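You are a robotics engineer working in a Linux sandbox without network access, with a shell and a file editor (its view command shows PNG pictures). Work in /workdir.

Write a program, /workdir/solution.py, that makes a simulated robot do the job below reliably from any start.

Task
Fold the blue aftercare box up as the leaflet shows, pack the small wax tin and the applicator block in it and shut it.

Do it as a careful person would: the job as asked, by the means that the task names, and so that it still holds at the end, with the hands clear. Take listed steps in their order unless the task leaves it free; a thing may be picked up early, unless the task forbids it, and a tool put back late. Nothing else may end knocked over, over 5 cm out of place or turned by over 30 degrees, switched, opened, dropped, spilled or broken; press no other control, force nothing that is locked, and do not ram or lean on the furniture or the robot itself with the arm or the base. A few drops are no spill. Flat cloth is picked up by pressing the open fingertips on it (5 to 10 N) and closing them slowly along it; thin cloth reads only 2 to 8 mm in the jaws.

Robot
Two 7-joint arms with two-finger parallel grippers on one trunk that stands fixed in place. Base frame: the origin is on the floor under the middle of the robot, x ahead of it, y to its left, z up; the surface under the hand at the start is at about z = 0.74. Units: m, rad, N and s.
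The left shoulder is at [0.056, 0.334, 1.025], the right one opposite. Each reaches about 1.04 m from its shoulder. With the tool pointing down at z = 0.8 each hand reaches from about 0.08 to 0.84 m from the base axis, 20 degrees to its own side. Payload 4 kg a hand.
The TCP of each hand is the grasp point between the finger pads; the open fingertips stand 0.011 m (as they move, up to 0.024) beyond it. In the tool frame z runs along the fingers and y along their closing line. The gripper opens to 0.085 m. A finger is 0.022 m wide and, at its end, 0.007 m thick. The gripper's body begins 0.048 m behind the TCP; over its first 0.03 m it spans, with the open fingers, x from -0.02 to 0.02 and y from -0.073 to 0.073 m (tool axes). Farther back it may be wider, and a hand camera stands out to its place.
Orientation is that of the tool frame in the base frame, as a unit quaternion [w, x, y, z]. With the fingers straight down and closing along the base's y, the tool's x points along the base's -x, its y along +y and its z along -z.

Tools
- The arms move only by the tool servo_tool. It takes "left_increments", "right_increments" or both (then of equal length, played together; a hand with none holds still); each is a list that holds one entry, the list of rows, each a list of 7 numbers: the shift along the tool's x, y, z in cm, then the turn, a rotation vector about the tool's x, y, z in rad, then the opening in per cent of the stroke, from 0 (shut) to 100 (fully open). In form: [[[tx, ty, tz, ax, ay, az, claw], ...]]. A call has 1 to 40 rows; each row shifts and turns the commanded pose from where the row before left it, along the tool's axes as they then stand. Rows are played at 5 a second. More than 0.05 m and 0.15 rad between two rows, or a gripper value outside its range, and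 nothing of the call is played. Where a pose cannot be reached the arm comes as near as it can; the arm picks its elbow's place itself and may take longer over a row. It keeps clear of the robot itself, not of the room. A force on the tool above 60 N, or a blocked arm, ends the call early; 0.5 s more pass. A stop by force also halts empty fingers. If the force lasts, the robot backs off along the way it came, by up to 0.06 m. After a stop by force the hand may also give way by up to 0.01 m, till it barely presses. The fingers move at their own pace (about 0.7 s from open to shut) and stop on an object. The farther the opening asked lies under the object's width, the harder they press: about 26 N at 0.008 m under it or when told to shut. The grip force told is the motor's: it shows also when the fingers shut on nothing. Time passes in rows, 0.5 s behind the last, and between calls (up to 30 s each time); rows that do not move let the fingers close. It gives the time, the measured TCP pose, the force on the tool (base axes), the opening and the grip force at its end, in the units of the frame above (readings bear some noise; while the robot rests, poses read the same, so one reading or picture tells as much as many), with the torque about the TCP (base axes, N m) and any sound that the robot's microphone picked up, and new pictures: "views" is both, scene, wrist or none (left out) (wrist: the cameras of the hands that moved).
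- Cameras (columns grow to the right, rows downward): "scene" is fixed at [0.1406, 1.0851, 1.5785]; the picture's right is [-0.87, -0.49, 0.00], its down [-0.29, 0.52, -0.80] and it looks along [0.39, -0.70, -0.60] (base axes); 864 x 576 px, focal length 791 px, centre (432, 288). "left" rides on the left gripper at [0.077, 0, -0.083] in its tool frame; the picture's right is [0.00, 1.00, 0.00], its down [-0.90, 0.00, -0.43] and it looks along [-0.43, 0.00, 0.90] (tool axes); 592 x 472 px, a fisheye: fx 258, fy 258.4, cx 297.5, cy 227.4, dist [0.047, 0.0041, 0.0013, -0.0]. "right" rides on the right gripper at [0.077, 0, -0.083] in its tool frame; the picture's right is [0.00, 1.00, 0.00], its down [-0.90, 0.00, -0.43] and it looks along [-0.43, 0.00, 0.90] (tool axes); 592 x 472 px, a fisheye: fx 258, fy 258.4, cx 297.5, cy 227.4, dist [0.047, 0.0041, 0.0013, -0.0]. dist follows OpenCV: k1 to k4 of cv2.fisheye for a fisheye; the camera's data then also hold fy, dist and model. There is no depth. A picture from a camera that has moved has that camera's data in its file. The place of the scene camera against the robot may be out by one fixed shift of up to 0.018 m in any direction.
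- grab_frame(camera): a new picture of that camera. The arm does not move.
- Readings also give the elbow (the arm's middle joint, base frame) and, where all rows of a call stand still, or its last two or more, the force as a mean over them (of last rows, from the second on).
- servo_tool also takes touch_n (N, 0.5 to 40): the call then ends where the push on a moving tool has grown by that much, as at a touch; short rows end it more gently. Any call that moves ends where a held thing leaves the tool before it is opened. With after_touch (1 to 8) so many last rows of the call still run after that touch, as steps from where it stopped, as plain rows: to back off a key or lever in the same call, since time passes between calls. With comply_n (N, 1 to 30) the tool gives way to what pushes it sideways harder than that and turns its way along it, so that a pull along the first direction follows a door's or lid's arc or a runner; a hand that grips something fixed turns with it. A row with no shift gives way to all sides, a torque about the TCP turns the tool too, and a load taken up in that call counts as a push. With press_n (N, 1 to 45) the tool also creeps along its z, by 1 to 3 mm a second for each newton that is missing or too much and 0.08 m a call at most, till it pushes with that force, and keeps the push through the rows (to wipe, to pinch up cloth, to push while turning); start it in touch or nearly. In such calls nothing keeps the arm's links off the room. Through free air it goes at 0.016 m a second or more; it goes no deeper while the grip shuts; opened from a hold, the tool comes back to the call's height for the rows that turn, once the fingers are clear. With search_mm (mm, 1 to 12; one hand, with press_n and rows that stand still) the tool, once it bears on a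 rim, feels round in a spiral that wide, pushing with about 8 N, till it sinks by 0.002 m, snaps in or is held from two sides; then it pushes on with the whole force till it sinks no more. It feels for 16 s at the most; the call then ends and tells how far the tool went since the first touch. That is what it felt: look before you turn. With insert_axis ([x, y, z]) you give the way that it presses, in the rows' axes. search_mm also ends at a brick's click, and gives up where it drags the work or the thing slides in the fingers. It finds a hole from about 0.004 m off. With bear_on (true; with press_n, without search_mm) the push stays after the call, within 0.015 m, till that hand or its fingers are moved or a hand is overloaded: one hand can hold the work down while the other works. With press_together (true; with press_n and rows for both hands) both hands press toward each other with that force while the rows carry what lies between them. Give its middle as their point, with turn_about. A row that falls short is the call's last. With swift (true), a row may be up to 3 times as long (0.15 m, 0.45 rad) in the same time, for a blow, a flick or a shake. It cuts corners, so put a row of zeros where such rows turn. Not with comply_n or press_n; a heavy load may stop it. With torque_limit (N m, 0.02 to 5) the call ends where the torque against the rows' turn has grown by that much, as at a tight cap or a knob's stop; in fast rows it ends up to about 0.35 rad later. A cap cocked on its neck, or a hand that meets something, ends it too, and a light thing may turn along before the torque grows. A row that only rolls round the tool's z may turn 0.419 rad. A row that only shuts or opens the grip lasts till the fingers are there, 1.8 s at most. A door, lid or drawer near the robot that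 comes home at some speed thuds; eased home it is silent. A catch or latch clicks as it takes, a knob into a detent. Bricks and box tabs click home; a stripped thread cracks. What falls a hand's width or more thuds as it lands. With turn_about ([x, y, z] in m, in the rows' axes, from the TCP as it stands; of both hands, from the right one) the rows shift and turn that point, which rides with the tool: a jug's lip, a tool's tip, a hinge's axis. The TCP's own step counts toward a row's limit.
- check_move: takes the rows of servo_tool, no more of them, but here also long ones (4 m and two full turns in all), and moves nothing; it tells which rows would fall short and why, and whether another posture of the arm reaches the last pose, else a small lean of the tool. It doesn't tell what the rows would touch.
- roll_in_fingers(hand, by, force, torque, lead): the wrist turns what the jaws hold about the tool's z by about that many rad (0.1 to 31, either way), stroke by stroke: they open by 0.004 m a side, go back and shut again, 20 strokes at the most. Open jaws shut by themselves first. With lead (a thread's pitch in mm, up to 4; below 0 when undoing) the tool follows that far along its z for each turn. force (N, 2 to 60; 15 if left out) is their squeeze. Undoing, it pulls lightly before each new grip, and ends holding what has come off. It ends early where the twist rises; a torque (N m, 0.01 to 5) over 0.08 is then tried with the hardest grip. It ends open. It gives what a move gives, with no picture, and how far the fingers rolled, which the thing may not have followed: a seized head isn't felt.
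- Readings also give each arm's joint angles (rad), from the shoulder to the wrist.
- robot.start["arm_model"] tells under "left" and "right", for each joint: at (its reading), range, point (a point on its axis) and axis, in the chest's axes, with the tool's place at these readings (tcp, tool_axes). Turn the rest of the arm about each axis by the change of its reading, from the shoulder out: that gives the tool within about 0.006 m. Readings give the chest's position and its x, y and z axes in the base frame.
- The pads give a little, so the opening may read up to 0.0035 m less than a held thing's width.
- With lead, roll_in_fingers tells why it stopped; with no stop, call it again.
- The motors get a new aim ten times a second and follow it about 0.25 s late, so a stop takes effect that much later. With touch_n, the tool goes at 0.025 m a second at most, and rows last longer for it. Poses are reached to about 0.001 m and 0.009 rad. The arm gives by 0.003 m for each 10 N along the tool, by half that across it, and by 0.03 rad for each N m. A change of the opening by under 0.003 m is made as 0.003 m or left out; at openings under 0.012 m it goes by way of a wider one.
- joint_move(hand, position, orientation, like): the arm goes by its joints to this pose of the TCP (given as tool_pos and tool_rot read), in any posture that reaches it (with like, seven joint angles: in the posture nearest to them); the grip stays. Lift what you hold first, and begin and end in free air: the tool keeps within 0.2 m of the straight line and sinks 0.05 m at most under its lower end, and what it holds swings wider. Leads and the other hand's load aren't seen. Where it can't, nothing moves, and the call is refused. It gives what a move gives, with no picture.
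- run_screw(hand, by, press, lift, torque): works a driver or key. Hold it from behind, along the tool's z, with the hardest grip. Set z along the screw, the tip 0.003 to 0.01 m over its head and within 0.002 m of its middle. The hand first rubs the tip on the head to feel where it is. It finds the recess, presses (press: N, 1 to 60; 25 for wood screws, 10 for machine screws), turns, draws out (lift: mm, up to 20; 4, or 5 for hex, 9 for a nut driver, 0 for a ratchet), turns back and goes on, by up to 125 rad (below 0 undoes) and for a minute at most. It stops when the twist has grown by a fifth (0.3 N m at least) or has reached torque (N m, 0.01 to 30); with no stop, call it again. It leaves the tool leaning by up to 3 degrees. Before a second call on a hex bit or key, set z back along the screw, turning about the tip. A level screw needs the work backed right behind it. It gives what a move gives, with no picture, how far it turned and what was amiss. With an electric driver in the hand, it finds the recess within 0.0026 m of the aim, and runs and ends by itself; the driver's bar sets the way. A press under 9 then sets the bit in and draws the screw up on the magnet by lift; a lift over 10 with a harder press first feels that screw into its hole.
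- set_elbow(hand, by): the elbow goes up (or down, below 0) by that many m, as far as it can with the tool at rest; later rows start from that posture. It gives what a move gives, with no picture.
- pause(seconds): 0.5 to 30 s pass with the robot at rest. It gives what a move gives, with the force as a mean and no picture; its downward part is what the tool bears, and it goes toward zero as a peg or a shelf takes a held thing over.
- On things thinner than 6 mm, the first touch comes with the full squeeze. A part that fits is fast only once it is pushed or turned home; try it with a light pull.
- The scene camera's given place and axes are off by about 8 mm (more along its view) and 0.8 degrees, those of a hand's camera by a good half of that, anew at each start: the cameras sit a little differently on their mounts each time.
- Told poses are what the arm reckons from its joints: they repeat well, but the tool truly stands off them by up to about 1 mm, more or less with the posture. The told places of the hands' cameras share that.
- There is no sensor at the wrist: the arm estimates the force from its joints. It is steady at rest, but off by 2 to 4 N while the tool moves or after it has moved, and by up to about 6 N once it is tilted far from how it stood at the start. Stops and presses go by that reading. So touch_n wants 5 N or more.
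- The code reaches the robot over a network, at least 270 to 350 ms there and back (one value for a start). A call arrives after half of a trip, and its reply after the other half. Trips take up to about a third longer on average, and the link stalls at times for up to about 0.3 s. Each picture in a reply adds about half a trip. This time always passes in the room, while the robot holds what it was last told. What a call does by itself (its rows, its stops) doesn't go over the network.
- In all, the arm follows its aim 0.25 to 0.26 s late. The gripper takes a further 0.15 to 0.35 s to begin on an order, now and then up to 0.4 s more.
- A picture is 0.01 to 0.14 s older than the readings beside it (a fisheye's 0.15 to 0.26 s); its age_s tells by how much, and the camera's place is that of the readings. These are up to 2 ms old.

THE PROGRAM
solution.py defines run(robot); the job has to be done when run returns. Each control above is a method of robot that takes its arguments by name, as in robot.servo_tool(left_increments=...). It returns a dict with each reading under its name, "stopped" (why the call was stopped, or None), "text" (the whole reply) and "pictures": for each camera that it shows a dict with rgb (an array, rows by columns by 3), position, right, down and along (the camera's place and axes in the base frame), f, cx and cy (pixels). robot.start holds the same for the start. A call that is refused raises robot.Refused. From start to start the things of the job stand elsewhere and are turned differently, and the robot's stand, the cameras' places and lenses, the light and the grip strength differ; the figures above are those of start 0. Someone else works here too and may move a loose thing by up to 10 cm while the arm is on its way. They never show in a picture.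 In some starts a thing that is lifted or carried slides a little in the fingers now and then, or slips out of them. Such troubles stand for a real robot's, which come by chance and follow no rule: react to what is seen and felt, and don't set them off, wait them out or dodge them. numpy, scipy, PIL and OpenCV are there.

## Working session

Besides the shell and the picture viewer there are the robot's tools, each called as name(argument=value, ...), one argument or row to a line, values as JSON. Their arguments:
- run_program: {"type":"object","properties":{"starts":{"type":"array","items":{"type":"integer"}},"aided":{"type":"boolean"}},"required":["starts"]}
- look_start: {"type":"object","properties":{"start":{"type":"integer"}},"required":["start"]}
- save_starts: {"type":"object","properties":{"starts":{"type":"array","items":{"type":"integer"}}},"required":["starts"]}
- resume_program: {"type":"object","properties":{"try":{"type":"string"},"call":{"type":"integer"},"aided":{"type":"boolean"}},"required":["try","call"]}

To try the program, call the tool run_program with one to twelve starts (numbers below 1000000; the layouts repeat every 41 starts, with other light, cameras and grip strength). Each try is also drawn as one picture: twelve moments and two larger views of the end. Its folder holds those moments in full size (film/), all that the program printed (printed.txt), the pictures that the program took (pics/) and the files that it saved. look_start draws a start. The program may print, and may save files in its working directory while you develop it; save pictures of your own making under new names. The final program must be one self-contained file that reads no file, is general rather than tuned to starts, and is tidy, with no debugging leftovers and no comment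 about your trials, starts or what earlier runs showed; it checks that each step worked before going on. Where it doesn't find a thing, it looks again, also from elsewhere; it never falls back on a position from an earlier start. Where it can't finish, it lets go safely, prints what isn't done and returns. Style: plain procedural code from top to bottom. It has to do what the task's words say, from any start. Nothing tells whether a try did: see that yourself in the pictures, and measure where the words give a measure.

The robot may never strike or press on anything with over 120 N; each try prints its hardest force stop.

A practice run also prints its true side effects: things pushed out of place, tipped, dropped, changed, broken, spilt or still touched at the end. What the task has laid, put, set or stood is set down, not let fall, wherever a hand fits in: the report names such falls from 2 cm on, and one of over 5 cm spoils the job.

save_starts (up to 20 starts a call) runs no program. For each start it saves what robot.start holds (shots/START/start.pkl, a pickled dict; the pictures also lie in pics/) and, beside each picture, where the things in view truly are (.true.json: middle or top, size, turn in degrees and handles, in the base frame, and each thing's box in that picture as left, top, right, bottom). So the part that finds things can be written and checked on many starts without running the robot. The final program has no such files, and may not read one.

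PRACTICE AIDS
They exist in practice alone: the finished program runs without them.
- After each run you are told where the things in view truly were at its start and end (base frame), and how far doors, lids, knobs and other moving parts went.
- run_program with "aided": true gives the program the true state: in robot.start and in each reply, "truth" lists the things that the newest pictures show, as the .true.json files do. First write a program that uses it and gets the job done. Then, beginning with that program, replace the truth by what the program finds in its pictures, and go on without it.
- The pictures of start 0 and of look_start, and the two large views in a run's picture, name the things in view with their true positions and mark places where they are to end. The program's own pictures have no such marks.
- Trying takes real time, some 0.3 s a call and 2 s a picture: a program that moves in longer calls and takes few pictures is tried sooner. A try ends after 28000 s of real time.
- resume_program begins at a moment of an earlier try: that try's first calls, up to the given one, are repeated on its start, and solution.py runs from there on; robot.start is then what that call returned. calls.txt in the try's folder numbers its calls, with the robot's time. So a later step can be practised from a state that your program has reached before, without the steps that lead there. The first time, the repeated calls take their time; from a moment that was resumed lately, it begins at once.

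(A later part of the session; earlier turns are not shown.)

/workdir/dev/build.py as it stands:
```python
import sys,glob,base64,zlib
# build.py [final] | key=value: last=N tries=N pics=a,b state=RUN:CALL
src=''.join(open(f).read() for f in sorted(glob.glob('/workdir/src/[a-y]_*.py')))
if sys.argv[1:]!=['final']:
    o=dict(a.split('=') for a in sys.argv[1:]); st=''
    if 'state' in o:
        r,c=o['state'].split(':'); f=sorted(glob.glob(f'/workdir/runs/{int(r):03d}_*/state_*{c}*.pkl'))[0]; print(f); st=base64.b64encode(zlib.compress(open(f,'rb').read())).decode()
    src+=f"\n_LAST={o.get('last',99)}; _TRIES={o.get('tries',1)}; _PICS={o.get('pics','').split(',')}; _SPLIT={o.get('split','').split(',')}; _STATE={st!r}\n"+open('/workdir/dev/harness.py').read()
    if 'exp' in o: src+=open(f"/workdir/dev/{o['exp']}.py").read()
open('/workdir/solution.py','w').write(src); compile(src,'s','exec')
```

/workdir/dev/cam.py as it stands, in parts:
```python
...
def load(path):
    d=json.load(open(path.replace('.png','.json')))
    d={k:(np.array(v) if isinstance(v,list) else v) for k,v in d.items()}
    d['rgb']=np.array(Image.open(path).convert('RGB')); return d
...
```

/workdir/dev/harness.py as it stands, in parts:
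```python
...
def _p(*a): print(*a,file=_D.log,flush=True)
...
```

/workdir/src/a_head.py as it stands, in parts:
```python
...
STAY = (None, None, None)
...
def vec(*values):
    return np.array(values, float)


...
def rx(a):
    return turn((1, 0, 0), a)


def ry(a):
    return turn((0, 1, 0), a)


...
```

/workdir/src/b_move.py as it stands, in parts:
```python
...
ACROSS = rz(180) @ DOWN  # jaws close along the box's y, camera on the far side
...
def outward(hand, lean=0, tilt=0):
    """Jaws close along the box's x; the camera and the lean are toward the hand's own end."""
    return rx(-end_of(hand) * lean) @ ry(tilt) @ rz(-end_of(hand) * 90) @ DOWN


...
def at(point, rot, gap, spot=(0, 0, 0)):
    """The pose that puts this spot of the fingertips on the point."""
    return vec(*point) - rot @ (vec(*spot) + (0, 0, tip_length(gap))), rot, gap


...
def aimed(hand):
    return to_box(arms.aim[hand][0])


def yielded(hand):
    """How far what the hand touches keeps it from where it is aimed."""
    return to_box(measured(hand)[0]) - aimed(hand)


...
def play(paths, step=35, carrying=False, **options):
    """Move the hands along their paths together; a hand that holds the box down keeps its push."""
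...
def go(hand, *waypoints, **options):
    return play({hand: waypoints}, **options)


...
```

```bash
cd /workdir && grep -l "raise_front" runs/0[56]*/dev.log; for r in 59 60; do dev/l $r "== raise_front" 9; done; dev/l 68:0 "== raise_front" 7;  dev/l 68:8 "== raise_front" 7; dev/l 68:5 "== fold_sides" 42 | grep -v "^ T"
```

```text
runs/058_start3/dev.log
runs/059_start3/dev.log
runs/062_start3/dev.log
runs/063_start3/dev.log
runs/068_start0/dev.log
runs/068_start5/dev.log
runs/068_start8/dev.log
/workdir/runs/059_start3
== raise_front at call 70 [546.2 129.3] -5.4
71 243s raise_front F[0.6 -178.6 102.1] e[0.6 -0.4 -0.3] f[0 0 1] o40.1 hold[0 37.7][-1 -1 32] 
72 245s lift_edge<raise_front F[-0.4 -179.2 24.9] e[-0.4 0 5.5] f[-5 -2 12] o40.5 hold[0 37.7][-1 -1 32] 
73 248s lift_edge<raise_front F[0 -174.1 25.7] e[0 0.2 0.1] f[0 0 0] o40.1 hold[0 37.7][-1 -1 32] 
74 250s lift_edge<raise_front F[0.7 -168.3 24.6] e[0.7 -12 -1.1] f[-3 -17 5] o42.2 hold[0 37.5][-2 7 33] 
75 255s lift_edge<raise_front F[0.1 -121.3 69.4] e[0.1 -0.7 -0.3] f[0 -2 2] o40.1 hold[0 38][0 -1 32] 
76 258s raise_front F[0.5 -142.9 50.8] e[0.5 -4.5 -2.1] f[0 -7 2] o2.7 hold[0 38.1][0 -1 32] 
77 262s raise_front F[0.7 -84.8 107.6] e[0.7 -0.8 1.7] f[0 -4 4] o2.7 hold[0 38.3][0 -1 32] 
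78 266s raise_front F[0.2 -110.5 136.4] e[0.2 0.7 -0.2] f[-1 0 0] o29.9 hold[0 38.3][0 -1 32] 
/workdir/runs/060_start3
/workdir/runs/068_start0
== raise_front at call 85 [507.5 155.7] 0.4
86 323s raise_front F[0.2 -178 102.7] e[0.2 0.3 0.3] f[1 0 1] o40.0/0 hold[1.7 38.5][-1 0 31] 
87 325s lift_edge<raise_front F[-0.2 -179.6 24.6] e[-0.2 -0.3 5.2] f[-2 -1 10] o40.5/2 hold[1.7 38.5][-1 0 31] 
88 327s lift_edge<raise_front F[0.2 -174.3 26.3] e[0.2 0 0.7] f[1 -1 1] o40.0/0 hold[1.8 38.5][-1 0 31] 
89 330s lift_edge<raise_front F[0.7 -156.8 27.2] e[0.7 -0.5 2.2] f[0 -3 5] o40.5/2 hold[1.7 38.3][-1 9 31] 
90 335s lift_edge<raise_front F[0.3 -110 72.5] e[0.3 0.5 0.2] f[1 -2 1] o40.0/0 hold[1.6 38.3][1 1 30] 
91 337s raise_front F[0 -137.8 53.6] e[0 0.6 0.7] f[1 1 0] o0.0/21 hold[1.6 38.3][1 1 30] 
/workdir/runs/068_start8
== raise_front at call 99 [562.1 82.5] 5.8
100 359s raise_front F[-0.3 -177.6 102.2] e[-0.3 0.7 -0.2] f[1 2 0] o40.2/0 hold[-0.6 38.5][-1 1 31] 
101 362s lift_edge<raise_front F[0.3 -178.9 24.7] e[0.3 0.3 5.3] f[1 3 6] o40.6/1 hold[-0.6 38.5][-1 1 30] 
102 364s lift_edge<raise_front F[-0.3 -173.6 26.2] e[-0.3 0.7 0.6] f[2 2 -2] o40.2/0 hold[-0.6 38.5][-1 1 31] 
103 366s lift_edge<raise_front F[0.8 -156.3 27.5] e[0.8 0 2.6] f[0 -1 2] o40.6/2 hold[-0.5 38.2][-4 8 33] 
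104 372s lift_edge<raise_front F[0.5 -109.7 72.5] e[0.5 0.8 0.2] f[0 1 -2] o40.2/0 hold[-0.4 38.2][-1 0 31] 
105 375s raise_front F[0.4 -137.9 53.2] e[0.4 0.5 0.3] f[1 4 -2] o0.0/28 hold[-0.4 38.2][0 0 31] 
/workdir/runs/068_start5
== fold_sides at call 18 [517.5 138.5] 5.8 [-0.2 -1.7 -2.8 0.3 0.3 0.1] [-5.5 2.1 2.6 -0.3 -0.1 0.]
19 61s hold_floor<fold_sides F[0.4 -7.3 33.6] e[0.4 -0.7 0.3] f[3 1 3] o0.0/20 
20 64s bear<hold_floor F[0.4 -7.6 28.4] e[5.5 3.2 19.1] f[0 1 26] o0.0/15 
21 65s bear<hold_floor F[0.1 -7.7 28.3] e[8.4 4.5 25] f[2 1 32] o0.0/15 
22 67s overlook<fold_sides B[-0.7 93.4 163.8] e[-0.7 0 0] f[-1 0 -1] o0.0/20 hold[0.1 -7.7][2 1 32] 
 SEE box[-0.7 -0.5 1.] 0.2d t0 s- 1/0 s+ -1/0
23 72s lift_side<fold_sides B[-116.5 41.7 113.9] e[0.8 0.2 -0.8] f[-1 -1 0] o40.0/0 hold[0 -7.8][2 1 33] 
24 75s lift_edge<lift_side B[-117 12.2 24.3] e[1.8 0.7 2.6] f[-1 0 8] o40.4/1 hold[0 -7.8][2 1 32] 
25 77s lift_edge<lift_side B[-113.1 12.4 25.3] e[0.6 0.9 -0.7] f[0 -1 0] o40.0/0 hold[0 -7.8][2 1 32] 
26 79s lift_edge<lift_side B[-107.8 11.8 25.2] e[-12 0.3 -3.2] f[-18 1 4] o43.2/8 hold[-0.3 -7.8][10 5 29] 
27 81s lift_edge<lift_side B[-106.7 11.6 27.5] e[-41.9 0.1 -43.7] f[-1 -2 0] o40.4/0 hold[0.4 -8][0 0 4] LEFT 5
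28 86s lift_edge<lift_side B[-69.6 11.9 75.1] e[-4.8 0.4 3.9] f[-7 1 12] o42.4/5 hold[0.6 -7.8][2 -1 34] 
29 87s lift_side<fold_sides B[-119.4 11.7 76.3] e[-0.2 0.2 -0.4] f[0 0 0] o40.4/0 hold[0.6 -7.7][2 -2 34] 
30 90s overlook<fold_sides B[-0.2 93.7 163.8] e[-0.2 0.3 0] f[0 -1 0] o0.0/19 hold[0.6 -7.7][2 -2 34] 
 SEE box[-0.4 0.6 1.] 0.2d t0 s- 33/35 s+ -1/0
31 96s bend_side<fold_sides B[-147.2 46.6 32.3] e[-0.4 -0.6 -0.1] f[2 0 1] o0.0/18 hold[-2.4 -7.3][2 -1 34] 
32 105s bend_side<fold_sides B[-55.8 46.8 45.3] e[-1.7 -0.4 5.3] f[-7 2 11] o0.0/19 hold[-2.2 -7.4][3 -1 34] 
33 114s bend_side<fold_sides B[-97.9 46.8 63.1] e[-0.4 -0.4 1.3] f[0 0 -1] o0.0/19 hold[-2.1 -7.4][2 -1 34] 
34 115s bend_side<fold_sides B[-104.9 47 59.6] e[-0.1 -0.2 0.5] f[1 0 -1] o0.0/18 hold[-2.1 -7.4][2 -2 34] 
35 118s overlook<fold_sides B[-0.6 93.5 164.3] e[-0.6 0.2 0.5] f[-1 -1 1] o0.0/18 hold[-2.1 -7.4][2 -1 34] 
 SEE box[-0.8 0.6 1.] 0.3d t0 s- 89/88 s+ -1/0
36 122s lift_side<fold_sides B[117.2 41.2 114.3] e[0 -0.3 -0.4] f[1 0 -1] o40.0/0 hold[-2.5 -7.4][2 -1 35] 
37 125s lift_edge<lift_side B[120.1 11.1 26.2] e[1.4 -0.4 4.5] f[1 1 6] o40.4/1 hold[-2.5 -7.4][2 -1 34] 
38 127s lift_edge<lift_side B[113.8 11.7 28] e[0 0.2 0.1] f[1 0 0] o40.0/0 hold[-2.5 -7.4][2 -1 34] 
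39 130s lift_edge<lift_side B[105.4 12 31.1] e[9.6 0.6 5] f[16 -1 0] o43.2/8 hold[-2.3 -7.2][-5 -4 37] 
40 135s lift_edge<lift_side B[67.9 12.4 76.2] e[5.4 0.9 6.4] f[5 2 5] o41.2/3 hold[-2.8 -7.2][3 -1 34] 
41 137s lift_side<fold_sides B[118.6 12.2 77.1] e[-0.6 0.8 0.4] f[0 0 0] o40.0/0 hold[-2.8 -7.2][2 -2 34] 
42 139s overlook<fold_sides B[-0.7 93.7 164.1] e[-0.7 0.4 0.3] f[0 0 -2] o0.0/20 hold[-2.9 -7.2][3 -2 33] 
 SEE box[-0.2 -0.6 1.] 0.2d t0 s- 90/88 s+ 35/37
43 145s bend_side<fold_sides B[147.6 48 33] e[0.8 0.8 0.6] f[0 -1 0] o0.0/20 hold[-2.3 -8.3][3 -1 33] 
44 154s bend_side<fold_sides B[55.8 47.4 46.4] e[3 0.2 10.1] f[3 1 13] o0.0/20 hold[-2.4 -8.3][3 -1 33] 
45 163s bend_side<fold_sides B[98.4 47.9 62.4] e[0.9 0.7 0.6] f[0 1 -2] o0.0/20 hold[-2.5 -8.3][2 -2 34] 
46 164s bend_side<fold_sides B[105.2 47.5 59.7] e[0.4 0.3 0.6] f[1 0 -1] o0.0/20 hold[-2.5 -8.3][2 -2 34] 
47 166s overlook<fold_sides B[0.5 93.5 164.8] e[0.5 0.2 1] f[0 0 -1] o0.0/20 hold[-2.5 -8.3][2 -1 33] 
 SEE box[-1.1 -0.9 1.] 0.0d t0 s- 89/88 s+ 87/86
48 170s let_go<fold_sides F[-2.3 -8.5 39] e[0.1 0.3 -1] f[1 0 0] o0.0/20 
== fold_back_ears at call 48 [520. 140.1] 6.0
```

```bash
cd /workdir && cat > dev/x20.py <<'E'
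def experiment():
    edge,inward=vec(0,-188),vec(0,1)
    go(F, at((0, -196, 110), outward(F, 8), 40), at((0, -196, 80), rx(6) @ ACROSS, 40, (0,20,0)))
    for lean,side,level in ((6,0,3.2),(6,0,2.2),(6,0,1),(12,0,3.2),(12,0,2),(3,0,2.2),(6,12,2.5),(6,12,1.5)):
        rot,spot=rx(lean)@ry(-side)@ACROSS,(-11 if side else 0,20,0)
        pad=lambda i,h: at((*(edge+i*inward),h),rot,40,spot)
        _p('--',lean,side,level)
        go(F,pad(-9,15),STAY,pad(-9,3),pad(-9,-3),STAY,STAY,step=25)
        go(F,pad(-9,level+1),pad(-4,level),STAY,step=3)
        for i in (0,3,7,14):
            go(F,pad(i,level),step=3)
        go(F,pad(-9,level),pad(-9,15),step=6)
E
python3 dev/build.py state=68:073_raise_front exp=x20; ls runs/068_*/state*raise_front*
```

```text
/workdir/runs/068_start5/state_073_raise_front.pkl
runs/068_start0/state_085_raise_front.pkl
runs/068_start0/state_097_raise_front.pkl
runs/068_start5/state_073_raise_front.pkl
runs/068_start5/state_085_raise_front.pkl
runs/068_start8/state_099_raise_front.pkl
runs/068_start8/state_111_raise_front.pkl
```

resume_program(
  try="068_start5",
  call=73,
  aided=true,
)

```text
start 5: the program ran to its end; ended at 388 s after 58 calls; force stops 0; side effects: care box is still touched; picture: runs/069_start5/film.png
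truly, at the start (base frame, m): blue aftercare box middle [0.638, 0.133, 0.741], turned 24.0 degrees; small wax tin middle [0.59, -0.123, 0.749], turned 62.0 degrees; blue aftercare box inside top [0.637, 0.135, 0.743], turned 24.0 degrees; applicator block middle [0.748, -0.128, 0.749], turned 90.0 degrees; blue aftercare box left back ear middle [0.501, 0.191, 0.741], turned to 0.0 degrees (shut 90.0, open 0.0); blue aftercare box left lid wing middle [0.469, 0.292, 0.741], turned to 0.0 degrees (shut 90.0, open 0.0); blue aftercare box back wall middle [0.595, 0.232, 0.741], turned to -0.0 degrees (shut 90.0, open 0.0); blue aftercare box lid middle [0.554, 0.325, 0.741], turned to 0.0 degrees (shut 90.0, open 0.0); blue aftercare box left side middle [0.544, 0.093, 0.741], turned to -0.0 degrees (shut 90.0, open 0.0); blue aftercare box lid flap middle [0.515, 0.415, 0.741], turned to 0.0 degrees (shut 90.0, open 0.0); blue aftercare box left front ear middle [0.587, -0.006, 0.741], turned to -0.0 degrees (shut 90.0, open 0.0); blue aftercare box right lid wing middle [0.637, 0.365, 0.741], turned to 0.0 degrees (shut 90.0, open 0.0); blue aftercare box right back ear middle [0.688, 0.272, 0.741], turned to 0.0 degrees (shut 90.0, open 0.0); blue aftercare box right side middle [0.731, 0.174, 0.741], turned to -0.0 degrees (shut 90.0, open 0.0); blue aftercare box inner wall middle [0.703, -0.017, 0.741], turned to 0.0 degrees (shut 90.0, open 0.0); blue aftercare box front wall middle [0.68, 0.035, 0.741], turned to -0.0 degrees (shut 90.0, open 0.0)
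truly, at the end (base frame, m): blue aftercare box middle [0.52, 0.14, 0.741], turned 6.0 degrees; small wax tin middle [0.59, -0.123, 0.749], turned 62.0 degrees; blue aftercare box inside top [0.52, 0.141, 0.743], turned 6.0 degrees; applicator block middle [0.748, -0.128, 0.749], turned 90.0 degrees; blue aftercare box inner wall middle [0.537, -0.024, 0.742], turned to 0.0 degrees (shut 90.0, open 0.0); blue aftercare box wall top middle [0.534, 0.004, 0.742], turned to -0.0 degrees (shut 90.0, open 0.0); blue aftercare box left back ear middle [0.462, 0.211, 0.77], turned to 92.1 degrees (shut 90.0, open 0.0); blue aftercare box right back ear middle [0.565, 0.221, 0.771], turned to 93.3 degrees (shut 90.0, open 0.0); blue aftercare box back wall middle [0.51, 0.246, 0.741], turned to 0.0 degrees (shut 90.0, open 0.0); blue aftercare box front wall middle [0.531, 0.033, 0.742], turned to 0.0 degrees (shut 90.0, open 0.0); blue aftercare box left side middle [0.441, 0.132, 0.767], turned to 83.1 degrees (shut 90.0, open 0.0); blue aftercare box right side middle [0.601, 0.148, 0.767], turned to 80.6 degrees (shut 90.0, open 0.0); blue aftercare box right front ear middle [0.579, 0.069, 0.771], turned to 94.6 degrees (shut 90.0, open 0.0); blue aftercare box left front ear middle [0.478, 0.058, 0.77], turned to 93.2 degrees (shut 90.0, open 0.0); blue aftercare box lid middle [0.5, 0.348, 0.742], turned to -0.0 degrees (shut 90.0, open 0.0); blue aftercare box left lid wing middle [0.408, 0.342, 0.741], turned to -0.0 degrees (shut 90.0, open 0.0)
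truly, parts that move: blue aftercare box left back ear turns from 90 (shut) to 0 (open) degrees: 0 at the start, -32.2 to 156.2 on the way, 92.1 at the end; blue aftercare box left lid wing turns from 90 (shut) to 0 (open) degrees: 0 at the start, 0 to 0 on the way, -0 at the end; blue aftercare box back wall turns from 90 (shut) to 0 (open) degrees: -0 at the start, -0 to -0 on the way, 0 at the end; blue aftercare box lid turns from 90 (shut) to 0 (open) degrees: 0 at the start, 0 to 0 on the way, -0 at the end; blue aftercare box left side turns from 90 (shut) to 0 (open) degrees: -0 at the start, -0 to 147.9 on the way, 83.1 at the end; blue aftercare box lid flap turns from 90 (shut) to 0 (open) degrees: 0 at the start, 0 to 0 on the way, 0 at the end; blue aftercare box left front ear turns from 90 (shut) to 0 (open) degrees: -0 at the start, -32.3 to 158.3 on the way, 93.2 at the end; blue aftercare box right lid wing turns from 90 (shut) to 0 (open) degrees: 0 at the start, 0 to 0 on the way, 0 at the end
The box is folded, packed and shut.
```

```bash
cd /workdir && dev/l 69 | sed 's/ hold.*//; s/experiment//'
```

```text
/workdir/runs/069_start5
74 288s  F[-0.4 -178.3 101.1] e[-0.4 -0.1 -1.3] f[1 -1 0] o40.0/0
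-- 6 0 3.2
75 290s  F[-1.2 -179.1 24.3] e[-1.2 0.2 4.9] f[-2 -2 13] o40.8/2
76 292s  F[-0.7 -173.9 24.8] e[-0.7 0.4 -0.8] f[1 -1 2] o40.0/0
77 294s  F[0.1 -170.2 24.8] e[0.1 0 -0.8] f[1 -2 3] o40.0/0
78 295s  F[0.1 -169.5 24.7] e[0.1 -2.3 -0.9] f[2 -5 2] o40.8/2
79 296s  F[0.2 -168.8 24.4] e[0.2 -5.5 -1.2] f[0 -9 4] o41.6/5
80 298s  F[0.3 -167.3 24.1] e[0.3 -11.1 -1.5] f[-2 -15 5] o43.2/7
81 301s  F[-0.4 -178.9 37.1] e[-0.4 0.3 -0.3] f[1 0 0] o40.0/0
-- 6 0 2.2
82 303s  F[-0.2 -179.4 24.2] e[-0.2 -0.1 4.8] f[-3 -2 11] o40.4/2
83 305s  F[-0.3 -174.5 24.5] e[-0.3 -0.3 -0.1] f[2 -1 3] o40.0/1
84 306s  F[-0.8 -170.3 24.7] e[-0.8 0 0.1] f[1 -2 3] o40.0/1
85 307s  F[-0.3 -169.1 24.5] e[-0.3 -1.9 -0.1] f[1 -4 2] o40.4/1
86 308s  F[-0.3 -168.4 24.4] e[-0.3 -5.2 -0.2] f[-1 -8 4] o41.6/4
87 310s  F[0.3 -167 24] e[0.3 -10.7 -0.6] f[-1 -14 5] o42.8/7
88 313s  F[-0.5 -178.7 36.6] e[-0.5 0.5 -0.8] f[2 -1 1] o40.0/0
-- 6 0 1
89 315s  F[-0.7 -178.7 24.5] e[-0.7 0.5 5.1] f[-4 -2 11] o40.8/1
90 317s  F[0.2 -175.6 24.8] e[0.2 -1.3 1.4] f[1 -2 4] o40.8/1
91 318s  F[0.1 -171.6 24.6] e[0.1 -1.3 1.2] f[1 -2 5] o40.8/1
92 320s  F[0.4 -168.6 24.5] e[0.4 -1.3 1.1] f[0 -3 6] o40.8/2
93 321s  F[0.6 -168 24.4] e[0.6 -4.7 1] f[-1 -7 6] o41.6/4
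94 323s  F[0.6 -166.7 23.8] e[0.6 -10.4 0.4] f[-2 -15 8] o43.2/8
95 326s  F[-0.4 -178.9 36.7] e[-0.4 0.3 -0.7] f[1 1 1] o39.6/0
-- 12 0 3.2
96 328s  F[-0.4 -182.7 26] e[-0.4 -1 4.8] f[-3 -3 10] o40.8/2
97 330s  F[-0.7 -176.6 27] e[-0.7 0.1 -0.4] f[2 -1 3] o39.6/0
98 331s  F[-0.2 -173.2 26.8] e[-0.2 -0.5 -0.6] f[2 -1 3] o40.0/0
99 332s  F[-0.4 -171 27] e[-0.4 -1.3 -0.4] f[2 -3 4] o40.4/1
100 333s  F[-0.2 -170.3 26.8] e[-0.2 -4.6 -0.6] f[2 -7 3] o41.2/3
101 335s  F[0.3 -168.4 26.3] e[0.3 -9.7 -1.1] f[0 -15 5] o42.8/8
102 338s  F[-0.2 -181 38.8] e[-0.2 0.7 -0.4] f[1 1 0] o39.6/0
-- 12 0 2
103 340s  F[-0.9 -181.8 26.4] e[-0.9 -0.1 5.2] f[-3 -2 12] o40.4/2
104 342s  F[0.1 -177.5 26.9] e[0.1 -0.8 0.7] f[1 -2 6] o40.0/2
105 343s  F[0.1 -173.5 26.9] e[0.1 -0.8 0.7] f[1 -3 5] o40.0/1
106 344s  F[0.1 -170.8 26.9] e[0.1 -1.1 0.7] f[0 -2 6] o40.4/2
107 346s  F[-0.1 -169.7 26.8] e[-0.1 -4 0.6] f[1 -6 5] o41.2/4
108 348s  F[0.2 -168.2 26.3] e[0.2 -9.6 0.1] f[-2 -13 7] o42.8/8
109 350s  F[-0.2 -180.8 38.6] e[-0.2 0.9 -0.6] f[2 0 1] o39.6/0
-- 3 0 2.2
110 353s  F[-0.7 -176.3 23.5] e[-0.7 1.8 5] f[-3 -1 12] o40.4/1
111 355s  F[-0.3 -172.6 24.1] e[-0.3 0.5 0.4] f[1 -1 3] o39.6/0
112 356s  F[-0.6 -168.5 23.9] e[-0.6 0.6 0.2] f[1 -1 3] o39.6/0
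113 357s  F[-0.1 -167.2 23.9] e[-0.1 -1.1 0.2] f[0 -4 4] o40.0/1
114 358s  F[0 -166.5 23.8] e[0 -4.4 0.1] f[0 -8 5] o41.2/3
115 361s  F[-0.3 -152.4 26.3] e[-0.3 2.7 2.6] f[0 0 2] o40.0/0
116 363s  F[0.5 -154.7 25.7] e[0.5 0.4 2] f[-2 1 5] o40.0/0
117 365s  F[0.8 -178 36.2] e[0.8 0.1 -0.3] f[1 0 0] o39.6/0
-- 6 12 2.5
118 367s  F[7 -179.8 26.4] e[0.5 -0.4 5.1] f[-3 -2 10] o40.4/1
119 369s  F[7.3 -175 26.5] e[0.8 -0.6 -0.3] f[1 0 2] o39.6/0
120 370s  F[6.8 -170.6 26.6] e[0.3 -0.2 -0.2] f[0 1 2] o39.6/0
121 372s  F[7.1 -168.9 26.9] e[0.6 -1.4 0.1] f[-2 -2 4] o40.4/1
122 373s  F[7 -168.4 26.8] e[0.5 -5 0] f[-1 -5 3] o40.8/3
123 374s  F[7.3 -167.2 26.7] e[0.8 -10.7 -0.1] f[-2 -13 4] o42.4/7
124 377s  F[6.9 -180 39.9] e[0.4 -0.5 0.6] f[0 1 0] o39.6/0
-- 6 12 1.5
125 379s  F[7.2 -179.4 26.5] e[0.7 0 5.2] f[-1 -1 11] o40.4/1
126 380s  F[7 -174.5 26.7] e[0.5 0 0.9] f[1 -1 3] o40.0/0
127 382s  F[6.9 -170.9 26.4] e[0.4 -0.5 0.6] f[0 0 4] o40.0/0
128 383s  F[6.9 -169.1 26.6] e[0.4 -1.7 0.8] f[-1 -1 5] o40.4/2
129 384s  F[7 -168.4 26.3] e[0.5 -5 0.5] f[-2 -5 5] o41.2/3
130 386s  F[7.2 -167.3 26.1] e[0.7 -10.8 0.3] f[-1 -13 5] o42.4/6
131 388s  F[7.1 -180.4 39.7] e[0.6 -1 0.4] f[1 1 0] o39.6/0
```

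```bash
cd /workdir && cat > dev/x20.py <<'E'
def experiment():
    edge,inward=vec(0,-188),vec(0,1)
    go(F, at((0, -196, 110), outward(F, 8), 40), at((0, -196, 80), rx(6) @ ACROSS, 40, (0,20,0)))
    holding=aimed(B)
    for lean,side in ((6,0),(10,0),(15,0),(6,15),(10,15),(10,5)):
      res=[]
      for level in (2.2,3.2,4,4.8):
        rot,spot=rx(lean)@ry(-side)@ACROSS,(-11 if side else 0,20,0)
        pad=lambda i,h: at((*(edge+i*inward),h),rot,40,spot)
        go(F,pad(-9,12),STAY,pad(-9,level+1),pad(-4,level),STAY,step=25)
        z0=aimed(F)[2]+yielded(F)[2]-pad(0,0)[0][2]
        play({F:[pad(-2,level),pad(0.5,level),pad(15,level),STAY],B:[STAY]*3+[(holding-7*vec(0,1,0),None,None)]},step=3)
        res.append(f'{z0:.1f}>{aimed(F)[2]+yielded(F)[2]-pad(0,0)[0][2]:.1f}:{yielded(F)[1]:.0f}')
        play({F:[pad(-9,level),pad(-9,12)],B:[(holding,None,None)]},step=6)
      _p('--',lean,side,res)
E
python3 dev/build.py state=68:073_raise_front exp=x20
```

```text
/workdir/runs/068_start5/state_073_raise_front.pkl
```

resume_program(
  try="068_start5",
  call=73,
)

```text
start 5: the program ran to its end; ended at 453 s after 73 calls; force stops 0; side effects: care box is still touched; picture: runs/070_start5/film.png
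truly, at the start (base frame, m): blue aftercare box middle [0.638, 0.133, 0.741], turned 24.0 degrees; small wax tin middle [0.59, -0.123, 0.749], turned 62.0 degrees; blue aftercare box inside top [0.637, 0.135, 0.743], turned 24.0 degrees; applicator block middle [0.748, -0.128, 0.749], turned 90.0 degrees; blue aftercare box left back ear middle [0.501, 0.191, 0.741], turned to 0.0 degrees (shut 90.0, open 0.0); blue aftercare box left lid wing middle [0.469, 0.292, 0.741], turned to 0.0 degrees (shut 90.0, open 0.0); blue aftercare box back wall middle [0.595, 0.232, 0.741], turned to -0.0 degrees (shut 90.0, open 0.0); blue aftercare box lid middle [0.554, 0.325, 0.741], turned to 0.0 degrees (shut 90.0, open 0.0); blue aftercare box left side middle [0.544, 0.093, 0.741], turned to -0.0 degrees (shut 90.0, open 0.0); blue aftercare box lid flap middle [0.515, 0.415, 0.741], turned to 0.0 degrees (shut 90.0, open 0.0); blue aftercare box left front ear middle [0.587, -0.006, 0.741], turned to -0.0 degrees (shut 90.0, open 0.0); blue aftercare box right lid wing middle [0.637, 0.365, 0.741], turned to 0.0 degrees (shut 90.0, open 0.0); blue aftercare box right back ear middle [0.688, 0.272, 0.741], turned to 0.0 degrees (shut 90.0, open 0.0); blue aftercare box right side middle [0.731, 0.174, 0.741], turned to -0.0 degrees (shut 90.0, open 0.0); blue aftercare box inner wall middle [0.703, -0.017, 0.741], turned to 0.0 degrees (shut 90.0, open 0.0); blue aftercare box front wall middle [0.68, 0.035, 0.741], turned to -0.0 degrees (shut 90.0, open 0.0)
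truly, at the end (base frame, m): blue aftercare box middle [0.521, 0.138, 0.741], turned 6.0 degrees; small wax tin middle [0.59, -0.123, 0.749], turned 62.0 degrees; applicator block middle [0.748, -0.128, 0.749], turned 90.0 degrees; blue aftercare box inner wall middle [0.537, -0.026, 0.742], turned to 0.3 degrees (shut 90.0, open 0.0); blue aftercare box wall top middle [0.534, 0.002, 0.742], turned to 0.2 degrees (shut 90.0, open 0.0); blue aftercare box left back ear middle [0.462, 0.21, 0.77], turned to 92.1 degrees (shut 90.0, open 0.0); blue aftercare box right back ear middle [0.565, 0.219, 0.771], turned to 93.3 degrees (shut 90.0, open 0.0); blue aftercare box front wall middle [0.531, 0.031, 0.742], turned to 0.1 degrees (shut 90.0, open 0.0); blue aftercare box back wall middle [0.51, 0.245, 0.741], turned to 0.0 degrees (shut 90.0, open 0.0); blue aftercare box left side middle [0.441, 0.13, 0.767], turned to 83.1 degrees (shut 90.0, open 0.0); blue aftercare box right side middle [0.601, 0.146, 0.767], turned to 80.6 degrees (shut 90.0, open 0.0); blue aftercare box right front ear middle [0.58, 0.068, 0.771], turned to 94.6 degrees (shut 90.0, open 0.0); blue aftercare box left front ear middle [0.478, 0.057, 0.77], turned to 93.2 degrees (shut 90.0, open 0.0); blue aftercare box lid middle [0.5, 0.346, 0.742], turned to -0.0 degrees (shut 90.0, open 0.0); blue aftercare box left lid wing middle [0.409, 0.341, 0.741], turned to -0.0 degrees (shut 90.0, open 0.0); blue aftercare box right lid wing middle [0.591, 0.358, 0.742], turned to 0.0 degrees (shut 90.0, open 0.0)
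truly, parts that move: blue aftercare box left back ear turns from 90 (shut) to 0 (open) degrees: 0 at the start, 0 to 92.2 on the way, 92.1 at the end; blue aftercare box left lid wing turns from 90 (shut) to 0 (open) degrees: 0 at the start, 0 to 0 on the way, -0 at the end; blue aftercare box back wall turns from 90 (shut) to 0 (open) degrees: -0 at the start, -0 to -0 on the way, 0 at the end; blue aftercare box lid turns from 90 (shut) to 0 (open) degrees: 0 at the start, 0 to 0 on the way, -0 at the end; blue aftercare box left side turns from 90 (shut) to 0 (open) degrees: -0 at the start, -0 to 83.1 on the way, 83.1 at the end; blue aftercare box lid flap turns from 90 (shut) to 0 (open) degrees: 0 at the start, 0 to 0 on the way, 0 at the end; blue aftercare box left front ear turns from 90 (shut) to 0 (open) degrees: -0 at the start, -0 to 93.2 on the way, 93.2 at the end; blue aftercare box right lid wing turns from 90 (shut) to 0 (open) degrees: 0 at the start, 0 to 0 on the way, 0 at the end
The box is folded, packed and shut.
```

```bash
cd /workdir && dev/l 70 | grep -- "^--"
```

```text
-- 6 0 ['2.5>1.3:-12', '2.4>1.5:-12', '3.2>1.7:-12', '3.7>4.8:0']
-- 10 0 ['2.5>1.8:-12', '2.6>1.8:-12', '2.5>2.0:-12', '3.1>5.2:2']
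-- 15 0 ['3.0>2.5:-12', '2.7>2.4:-11', '2.8>2.5:-12', '2.9>2.4:-11']
-- 6 15 ['1.8>1.2:-12', '2.1>0.9:-12', '2.1>0.9:-12', '2.2>1.2:-12']
-- 10 15 ['2.4>1.8:-12', '2.4>1.6:-12', '2.4>1.6:-12', '2.5>1.4:-12']
-- 10 5 ['2.3>1.3:-11', '2.3>1.2:-11', '2.3>1.4:-12', '2.4>1.4:-12']
```

```bash
cd /workdir && dev/l 68:0 . 24; dev/l 68:17 . 10 250; dev/l 68:21 . 200 | grep -E "SEE|==" ; ls dev; cat dev/t3.py
```

```text
/workdir/runs/068_start0
== set_out at call 0 [0. 0.] 0.0
1 3s surveys<set_out F[499.7 -110.5 291.2] e[-0.3 -0.5 0.2] f[1 0 1] o85.3/0 B[469.4 329.8 290.9] e[-0.6 -0.2 -0.1] f[0 0 0] o85.3/0 
 T box[656. 206. 1.] 15.0d t0
 SEE tin [474. 6.] (array([2., -5.]), 15, 0.749, 0)
 SEE block [604.8 -153.6] (array([-3.2, -1.6]), -1, 0.749, 0)
2 10s stand_aside<nearest_hand F[-477.8 -551.3 278.4] e[-0.8 -0.4 1.3] f[0 1 2] o60.3/0 
3 13s hover_over<set_out B[-243.3 -120.2 230.8] e[-0.3 0.2 -0.6] f[0 -1 0] o0.0/21 
 T box[-0.2 6.2 1.] 0.8d t0
 SEE tin [478. 15.5] (array([6. , 4.5]), -75, 0.749, 0)
4 15s slide_thing<set_out B[-232.8 -117.2 111.7] e[0.4 0.3 0.3] f[0 -1 0] o0.0/21 
 T box[-0.2 6.2 1.] 0.8d t0
 SEE tin [479.6 12.9] (array([7.6, 1.9]), 54, 0.749, 0)
5 17s slide_thing<set_out B[-218.9 -138.1 54.2] e[-0.4 -0.4 -0.2] f[1 0 3] o0.0/21 
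6 19s slide_thing<set_out B[-218.2 -137.5 30.4] e[0.4 0.2 0] f[1 0 2] o0.0/21 
7 25s drag<slide_thing B[-260 -298.4 26.4] e[2.5 -2.8 -4] f[-1 -2 0] o0.0/20 
8 28s drag<slide_thing B[-259.9 -298.7 100.9] e[2.6 -3.1 -4.5] f[1 0 1] o0.0/21 
9 29s stand_aside<nearest_hand F[-477.4 -551 278.3] e[-0.3 -0.1 1.2] f[0 0 2] o60.3/0 
10 33s slide_box<set_out B[-0.6 1.4 212.8] e[-0.6 1.4 -2.2] f[0 -1 -1] o70.0/0 
 T box[-0.2 6.2 1.] 0.8d t0
 SEE box[-9.4 4.5 1.] -0.3d t0 
11 36s slide_box<set_out B[-1 -0.4 25.6] e[-1 -0.4 -1.4] f[0 0 1] o70.0/0 
12 38s slide_box<set_out B[-0.1 -0.3 19.1] e[-0.1 -0.3 16.1] f[-1 -1 1] o70.0/0 TOUCH 6
13 45s drag<slide_box B[-158.4 -10.1 16.7] e[8.2 -1.4 -2.4] f[7 3 18] o74.1/8 
14 46s drag<slide_box B[-159.6 -10.2 29] e[7 -1.5 -65.1] f[0 0 -1] o70.0/0 LEFT 3
/workdir/runs/068_start17
== set_out at call 0 [0. 0.] 0.0
1 3s surveys<set_out F[509 -108.4 288.1] e[9 1.6 -2.9] f[1 -1 0] o85.2/0 B[488.3 353.7 287.1] e[18.3 23.7 -3.9] f[0 2 -2] o85.2/0 left hand out of reach, approached as far as the arm can: row 9 (row 9: joint 6, 7 at its end (1 is at the shoulder); sh
 T box[619. 323. 1.] 161.0d t0
== TROUBLE left hand out of reach, approached as far as the arm can: row 9 (row 9: joint 6, 7 at its end (1 is at the shoulder); short by 0.005 m and 0.087 rad)
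2 5s let_go<clear_hands B[486.3 354.5 295.7] e[-2 0.8 -1.4] f[1 1 -2] o85.2/0 
3 6s clear_hands B[486.3 354.4 295.8] e[-1.7 0.7 -61.3] f[1 0 -2] o85.2/0 left hand out of reach, approached as far as the arm can: row 1 (row 1: joint 6, 7 at its end (1 is at the shoulder); short by 0.016 m and 0.0 rad)
4 7s let_go<clear_hands F[508.9 -108.5 298.5] e[-0.2 -0.2 0.5] f[1 -1 -3] o85.2/0 
5 9s clear_hands F[509.4 -108.4 357.8] e[0.2 -0.2 -0.2] f[1 -2 -2] o85.2/0 
6 10s clear_hands F[509.4 -108.5 357.4] e[0.2 -0.3 -0.6] f[0 -2 -2] o85.2/0 
== set_out at call 6 [0. 0.] 0.0
== set_out at call 0 [0. 0.] 0.0
 SEE tin [652. -246.] (array([-3., 1.]), 88, 0.749, 0)
 SEE block [462.2 -174.6] (array([2.2, 0.4]), -2, 0.749, 0)
 SEE box[0.3 4.9 1.] 0.1d t0 
 SEE box[1.8 -1. 2.] -0.1d t0 
 SEE box[1.5 -1.1 2.] 0.2d t0 
 SEE box[2.1 -0.9 2.] -0.3d t0 
== TROUBLE the box does not follow the fingers
== set_out at call 32 [443.8 200.6] -0.0
 SEE tin [651. -245.] (array([-4., 2.]), 43, 0.749, 0)
 SEE block [460.8 -176.4] (array([0.8, -1.4]), -2, 0.749, 0)
 SEE box[0.4 -1.1 2.] -0.0d t0 
 SEE box[2.3 -1.5 2.] -0.3d t0 
 SEE box[10. -4.8 2.] -5.0d t0 
== TROUBLE the box does not look as it should
build.py
cam.py
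e1.py
e10.py
e10b.py
e11.py
e12.py
e12b.py
e13.py
e14.py
e14b.py
e15.py
e16.py
e17.py
e18.py
e2.py
e3.py
e4.py
e5.py
e6.py
e7.py
e7b.py
e7c.py
e7d.py
e8.py
e8b.py
e9.py
geo.py
hand.py
harness.py
l
lib0.py
lib1.py
lib2.py
m.png
mont.py
sumry.py
t1.py
t2.py
t3.py
t4.py
t5.py
t6.py
t7.py
top.py
vt.py
x1.py
x2.py
x20.py
x3.py
exec(open('dev/vt.py').read())
sys.path.insert(0,'dev'); from geo import truth,pose
ims=[]
for s in range(41):
    T=truth(s); vs=views_of(pickle.load(open(f'shots/{s}/start.pkl','rb'))); c,a=pose(T); t=time.time()
    room.things={}; ok=find_blank(vs); e=box.origin[:2]-c[:2]*1000; ea=wrap(heading(box.axes[:,1])-90-np.degrees(a))
    o=f"{s} {'' if ok and np.abs(e).max()<7 and abs(ea)<1 else (ok,e,ea)}"
    for n,k in(('small wax tin','tin'),('applicator block','block')):
        r=find_thing(vs,k); tc=np.array(T[n]['centre'][:2])*1000
        if r is None or np.abs(r[0]-tc).max()>14: o+=f" {k} {None if r is None else r[0]-tc}"; room.things[k]=tc
    map_table(vs); F,B=('right','left') if np.linalg.det(box.axes)>0 else ('left','right')
    spot,dy,way=choose_workplace(); ax=rz(dy)@box.axes
    sp=[int(np.linalg.norm(vec(*spot,740)+w@ax.T-SHOULDER[h],axis=1).max()) for h,w in((F,FRONT_WRISTS),(B,BACK_WRISTS))]
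    print(o,spot,round(heading(ax[:,0])),sp,int(on_map(room.inside,spot)),[k for k,p in room.things.items() if np.linalg.norm(way-p,axis=1).min()<RADIUS[k]+10],end=' | ')
    tops=np.array([from_above(v,v.rgb,MAP,0) for v in vs if v.name!='scene']); im=np.ascontiguousarray(tops.max(0).astype(np.uint8))
    im[abs(room.inside)<5]=(255,255,0); im[abs(room.clear)<5]=(255,0,0); im[abs(depth_in(footprint(spot,ax,MAP.shape[:2],MAP_CORNER)))<5]=(0,0,120)
    for p in spot+SWEPT@ax[:2,:2].T: cv2.circle(im,tuple(int(x) for x in ((p-MAP_CORNER)/CELL)[::-1]),2,(255,0,255),-1)
    im=cv2.resize(im[270:40:-1,420:50:-1],None,fx=.72,fy=.72,interpolation=cv2.INTER_AREA); cv2.putText(im,str(s),(3,15),0,0.5,(0,255,0),2); ims.append(im)
print(time.time()-t)
ims.append(ims[0]*0)
cv2.imwrite('dev/m.png',np.vstack([np.hstack(ims[i:i+7]) for i in range(0,42,7)])[...,::-1])
```

View /workdir/runs/068_start0/film.png

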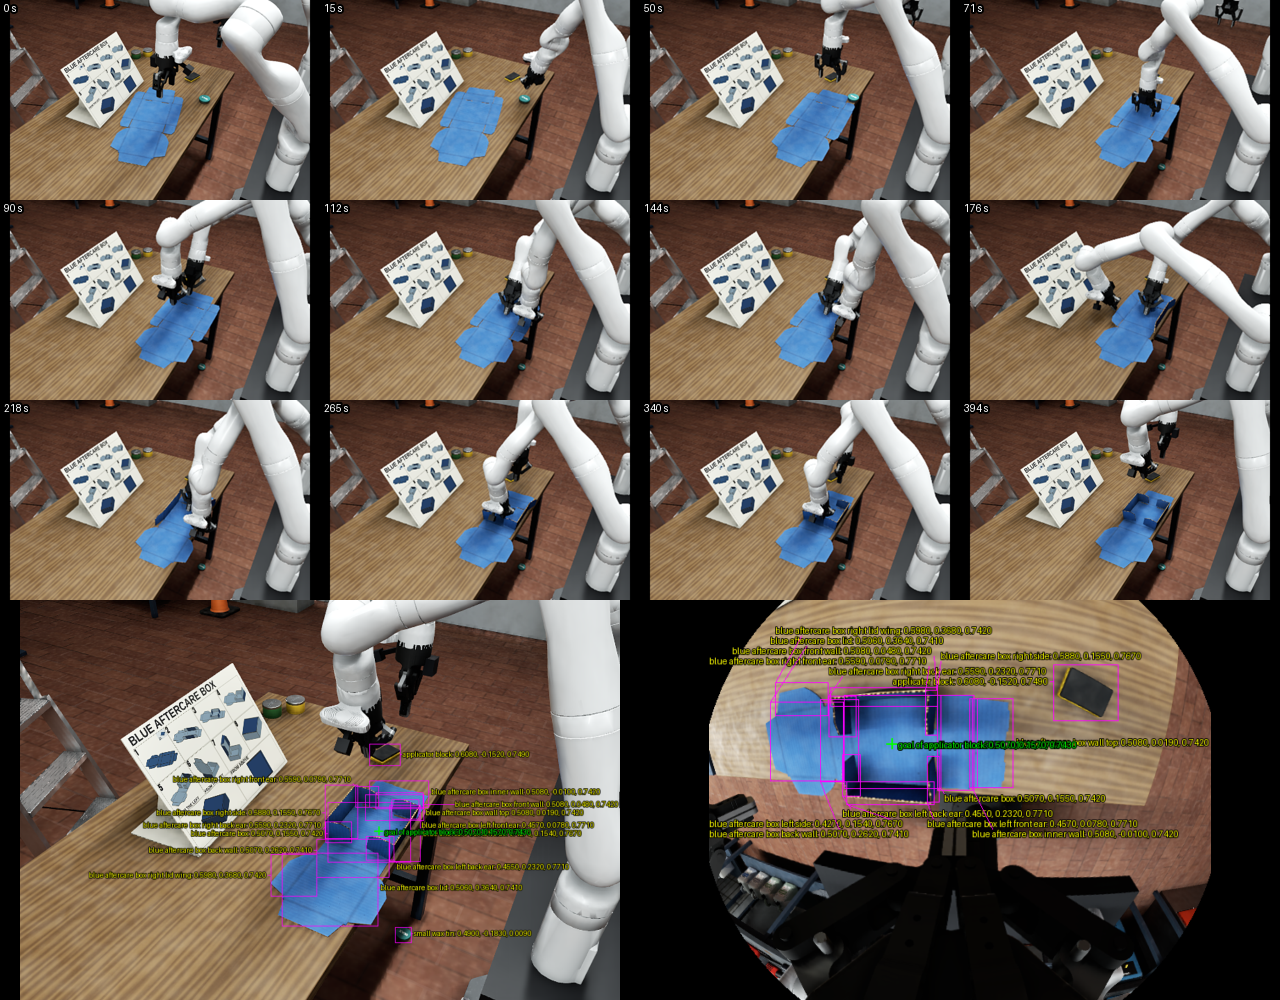

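```bash
cd /workdir && python3 - <<'E'
import pickle,glob
for f in sorted(glob.glob('runs/068_start0/insp_0[0-3]*.pkl')):
    d=pickle.load(open(f,'rb')); print(f[-7:-4],d['T']['small wax tin'])
E
ls runs/068_start0/pics | grep png | head -14; cat dev/mont.py
```

```text
010 {'name': 'small wax tin', 'centre': [0.537, -0.001, 0.749], 'size': [0.056, 0.056, 0.019], 'yaw': -14.0, 'tilt': 0, 'foot_top_z': [0.74, 0.759]}
016 {'name': 'small wax tin', 'centre': [0.438, -0.022, 0.749], 'size': [0.056, 0.056, 0.019], 'yaw': -9.0, 'tilt': 0, 'foot_top_z': [0.74, 0.759]}
022 {'name': 'small wax tin', 'centre': [0.49, -0.183, 0.009], 'size': [0.056, 0.056, 0.019], 'yaw': -10.0, 'tilt': 0, 'foot_top_z': [0.0, 0.019]}
028 {'name': 'small wax tin', 'centre': [0.49, -0.183, 0.009], 'size': [0.056, 0.056, 0.019], 'yaw': -10.0, 'tilt': 0, 'foot_top_z': [0.0, 0.019]}
035 {'name': 'small wax tin', 'centre': [0.49, -0.183, 0.009], 'size': [0.056, 0.056, 0.019], 'yaw': -10.0, 'tilt': 0, 'foot_top_z': [0.0, 0.019]}
000_left.png
000_right.png
000_scene.png
001_left.png
001_right.png
001_scene.png
004_left.png
005_left.png
013_left.png
021_left.png
029_left.png
037_left.png
039_left.png
039_right.png
import sys,glob,os
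from PIL import Image, ImageDraw
# usage: mont.py cols scale files...   (files relative to latest run or with run prefix N:)
cols=int(sys.argv[1]); sc=float(sys.argv[2])
last=sorted(glob.glob('/workdir/runs/*'))[-1]
fs=[]
for a in sys.argv[3:]:
    if ':' in a: n,a=a.split(':'); last=glob.glob(f'/workdir/runs/{int(n):03d}_*')[0]
    fs+=sorted(glob.glob(f'{last}/{a}' if '/' in a else f'{last}/pics/{a}*.png'))
ims=[Image.open(f).convert('RGB') for f in fs]
w=int(max(i.width for i in ims)*sc); h=int(max(i.height for i in ims)*sc)
M=Image.new('RGB',(w*cols,h*((len(ims)+cols-1)//cols)))
for k,(i,f) in enumerate(zip(ims,fs)):
    i=i.resize((int(i.width*sc),int(i.height*sc)),Image.LANCZOS).point(lambda v:int(255*(v/255)**0.75)); ImageDraw.Draw(i).text((3,3),os.path.basename(f),fill=(255,255,0)); M.paste(i,(k%cols*w,k//cols*h))
M.save('/workdir/dev/m.png'); print(M.size,len(ims))
```

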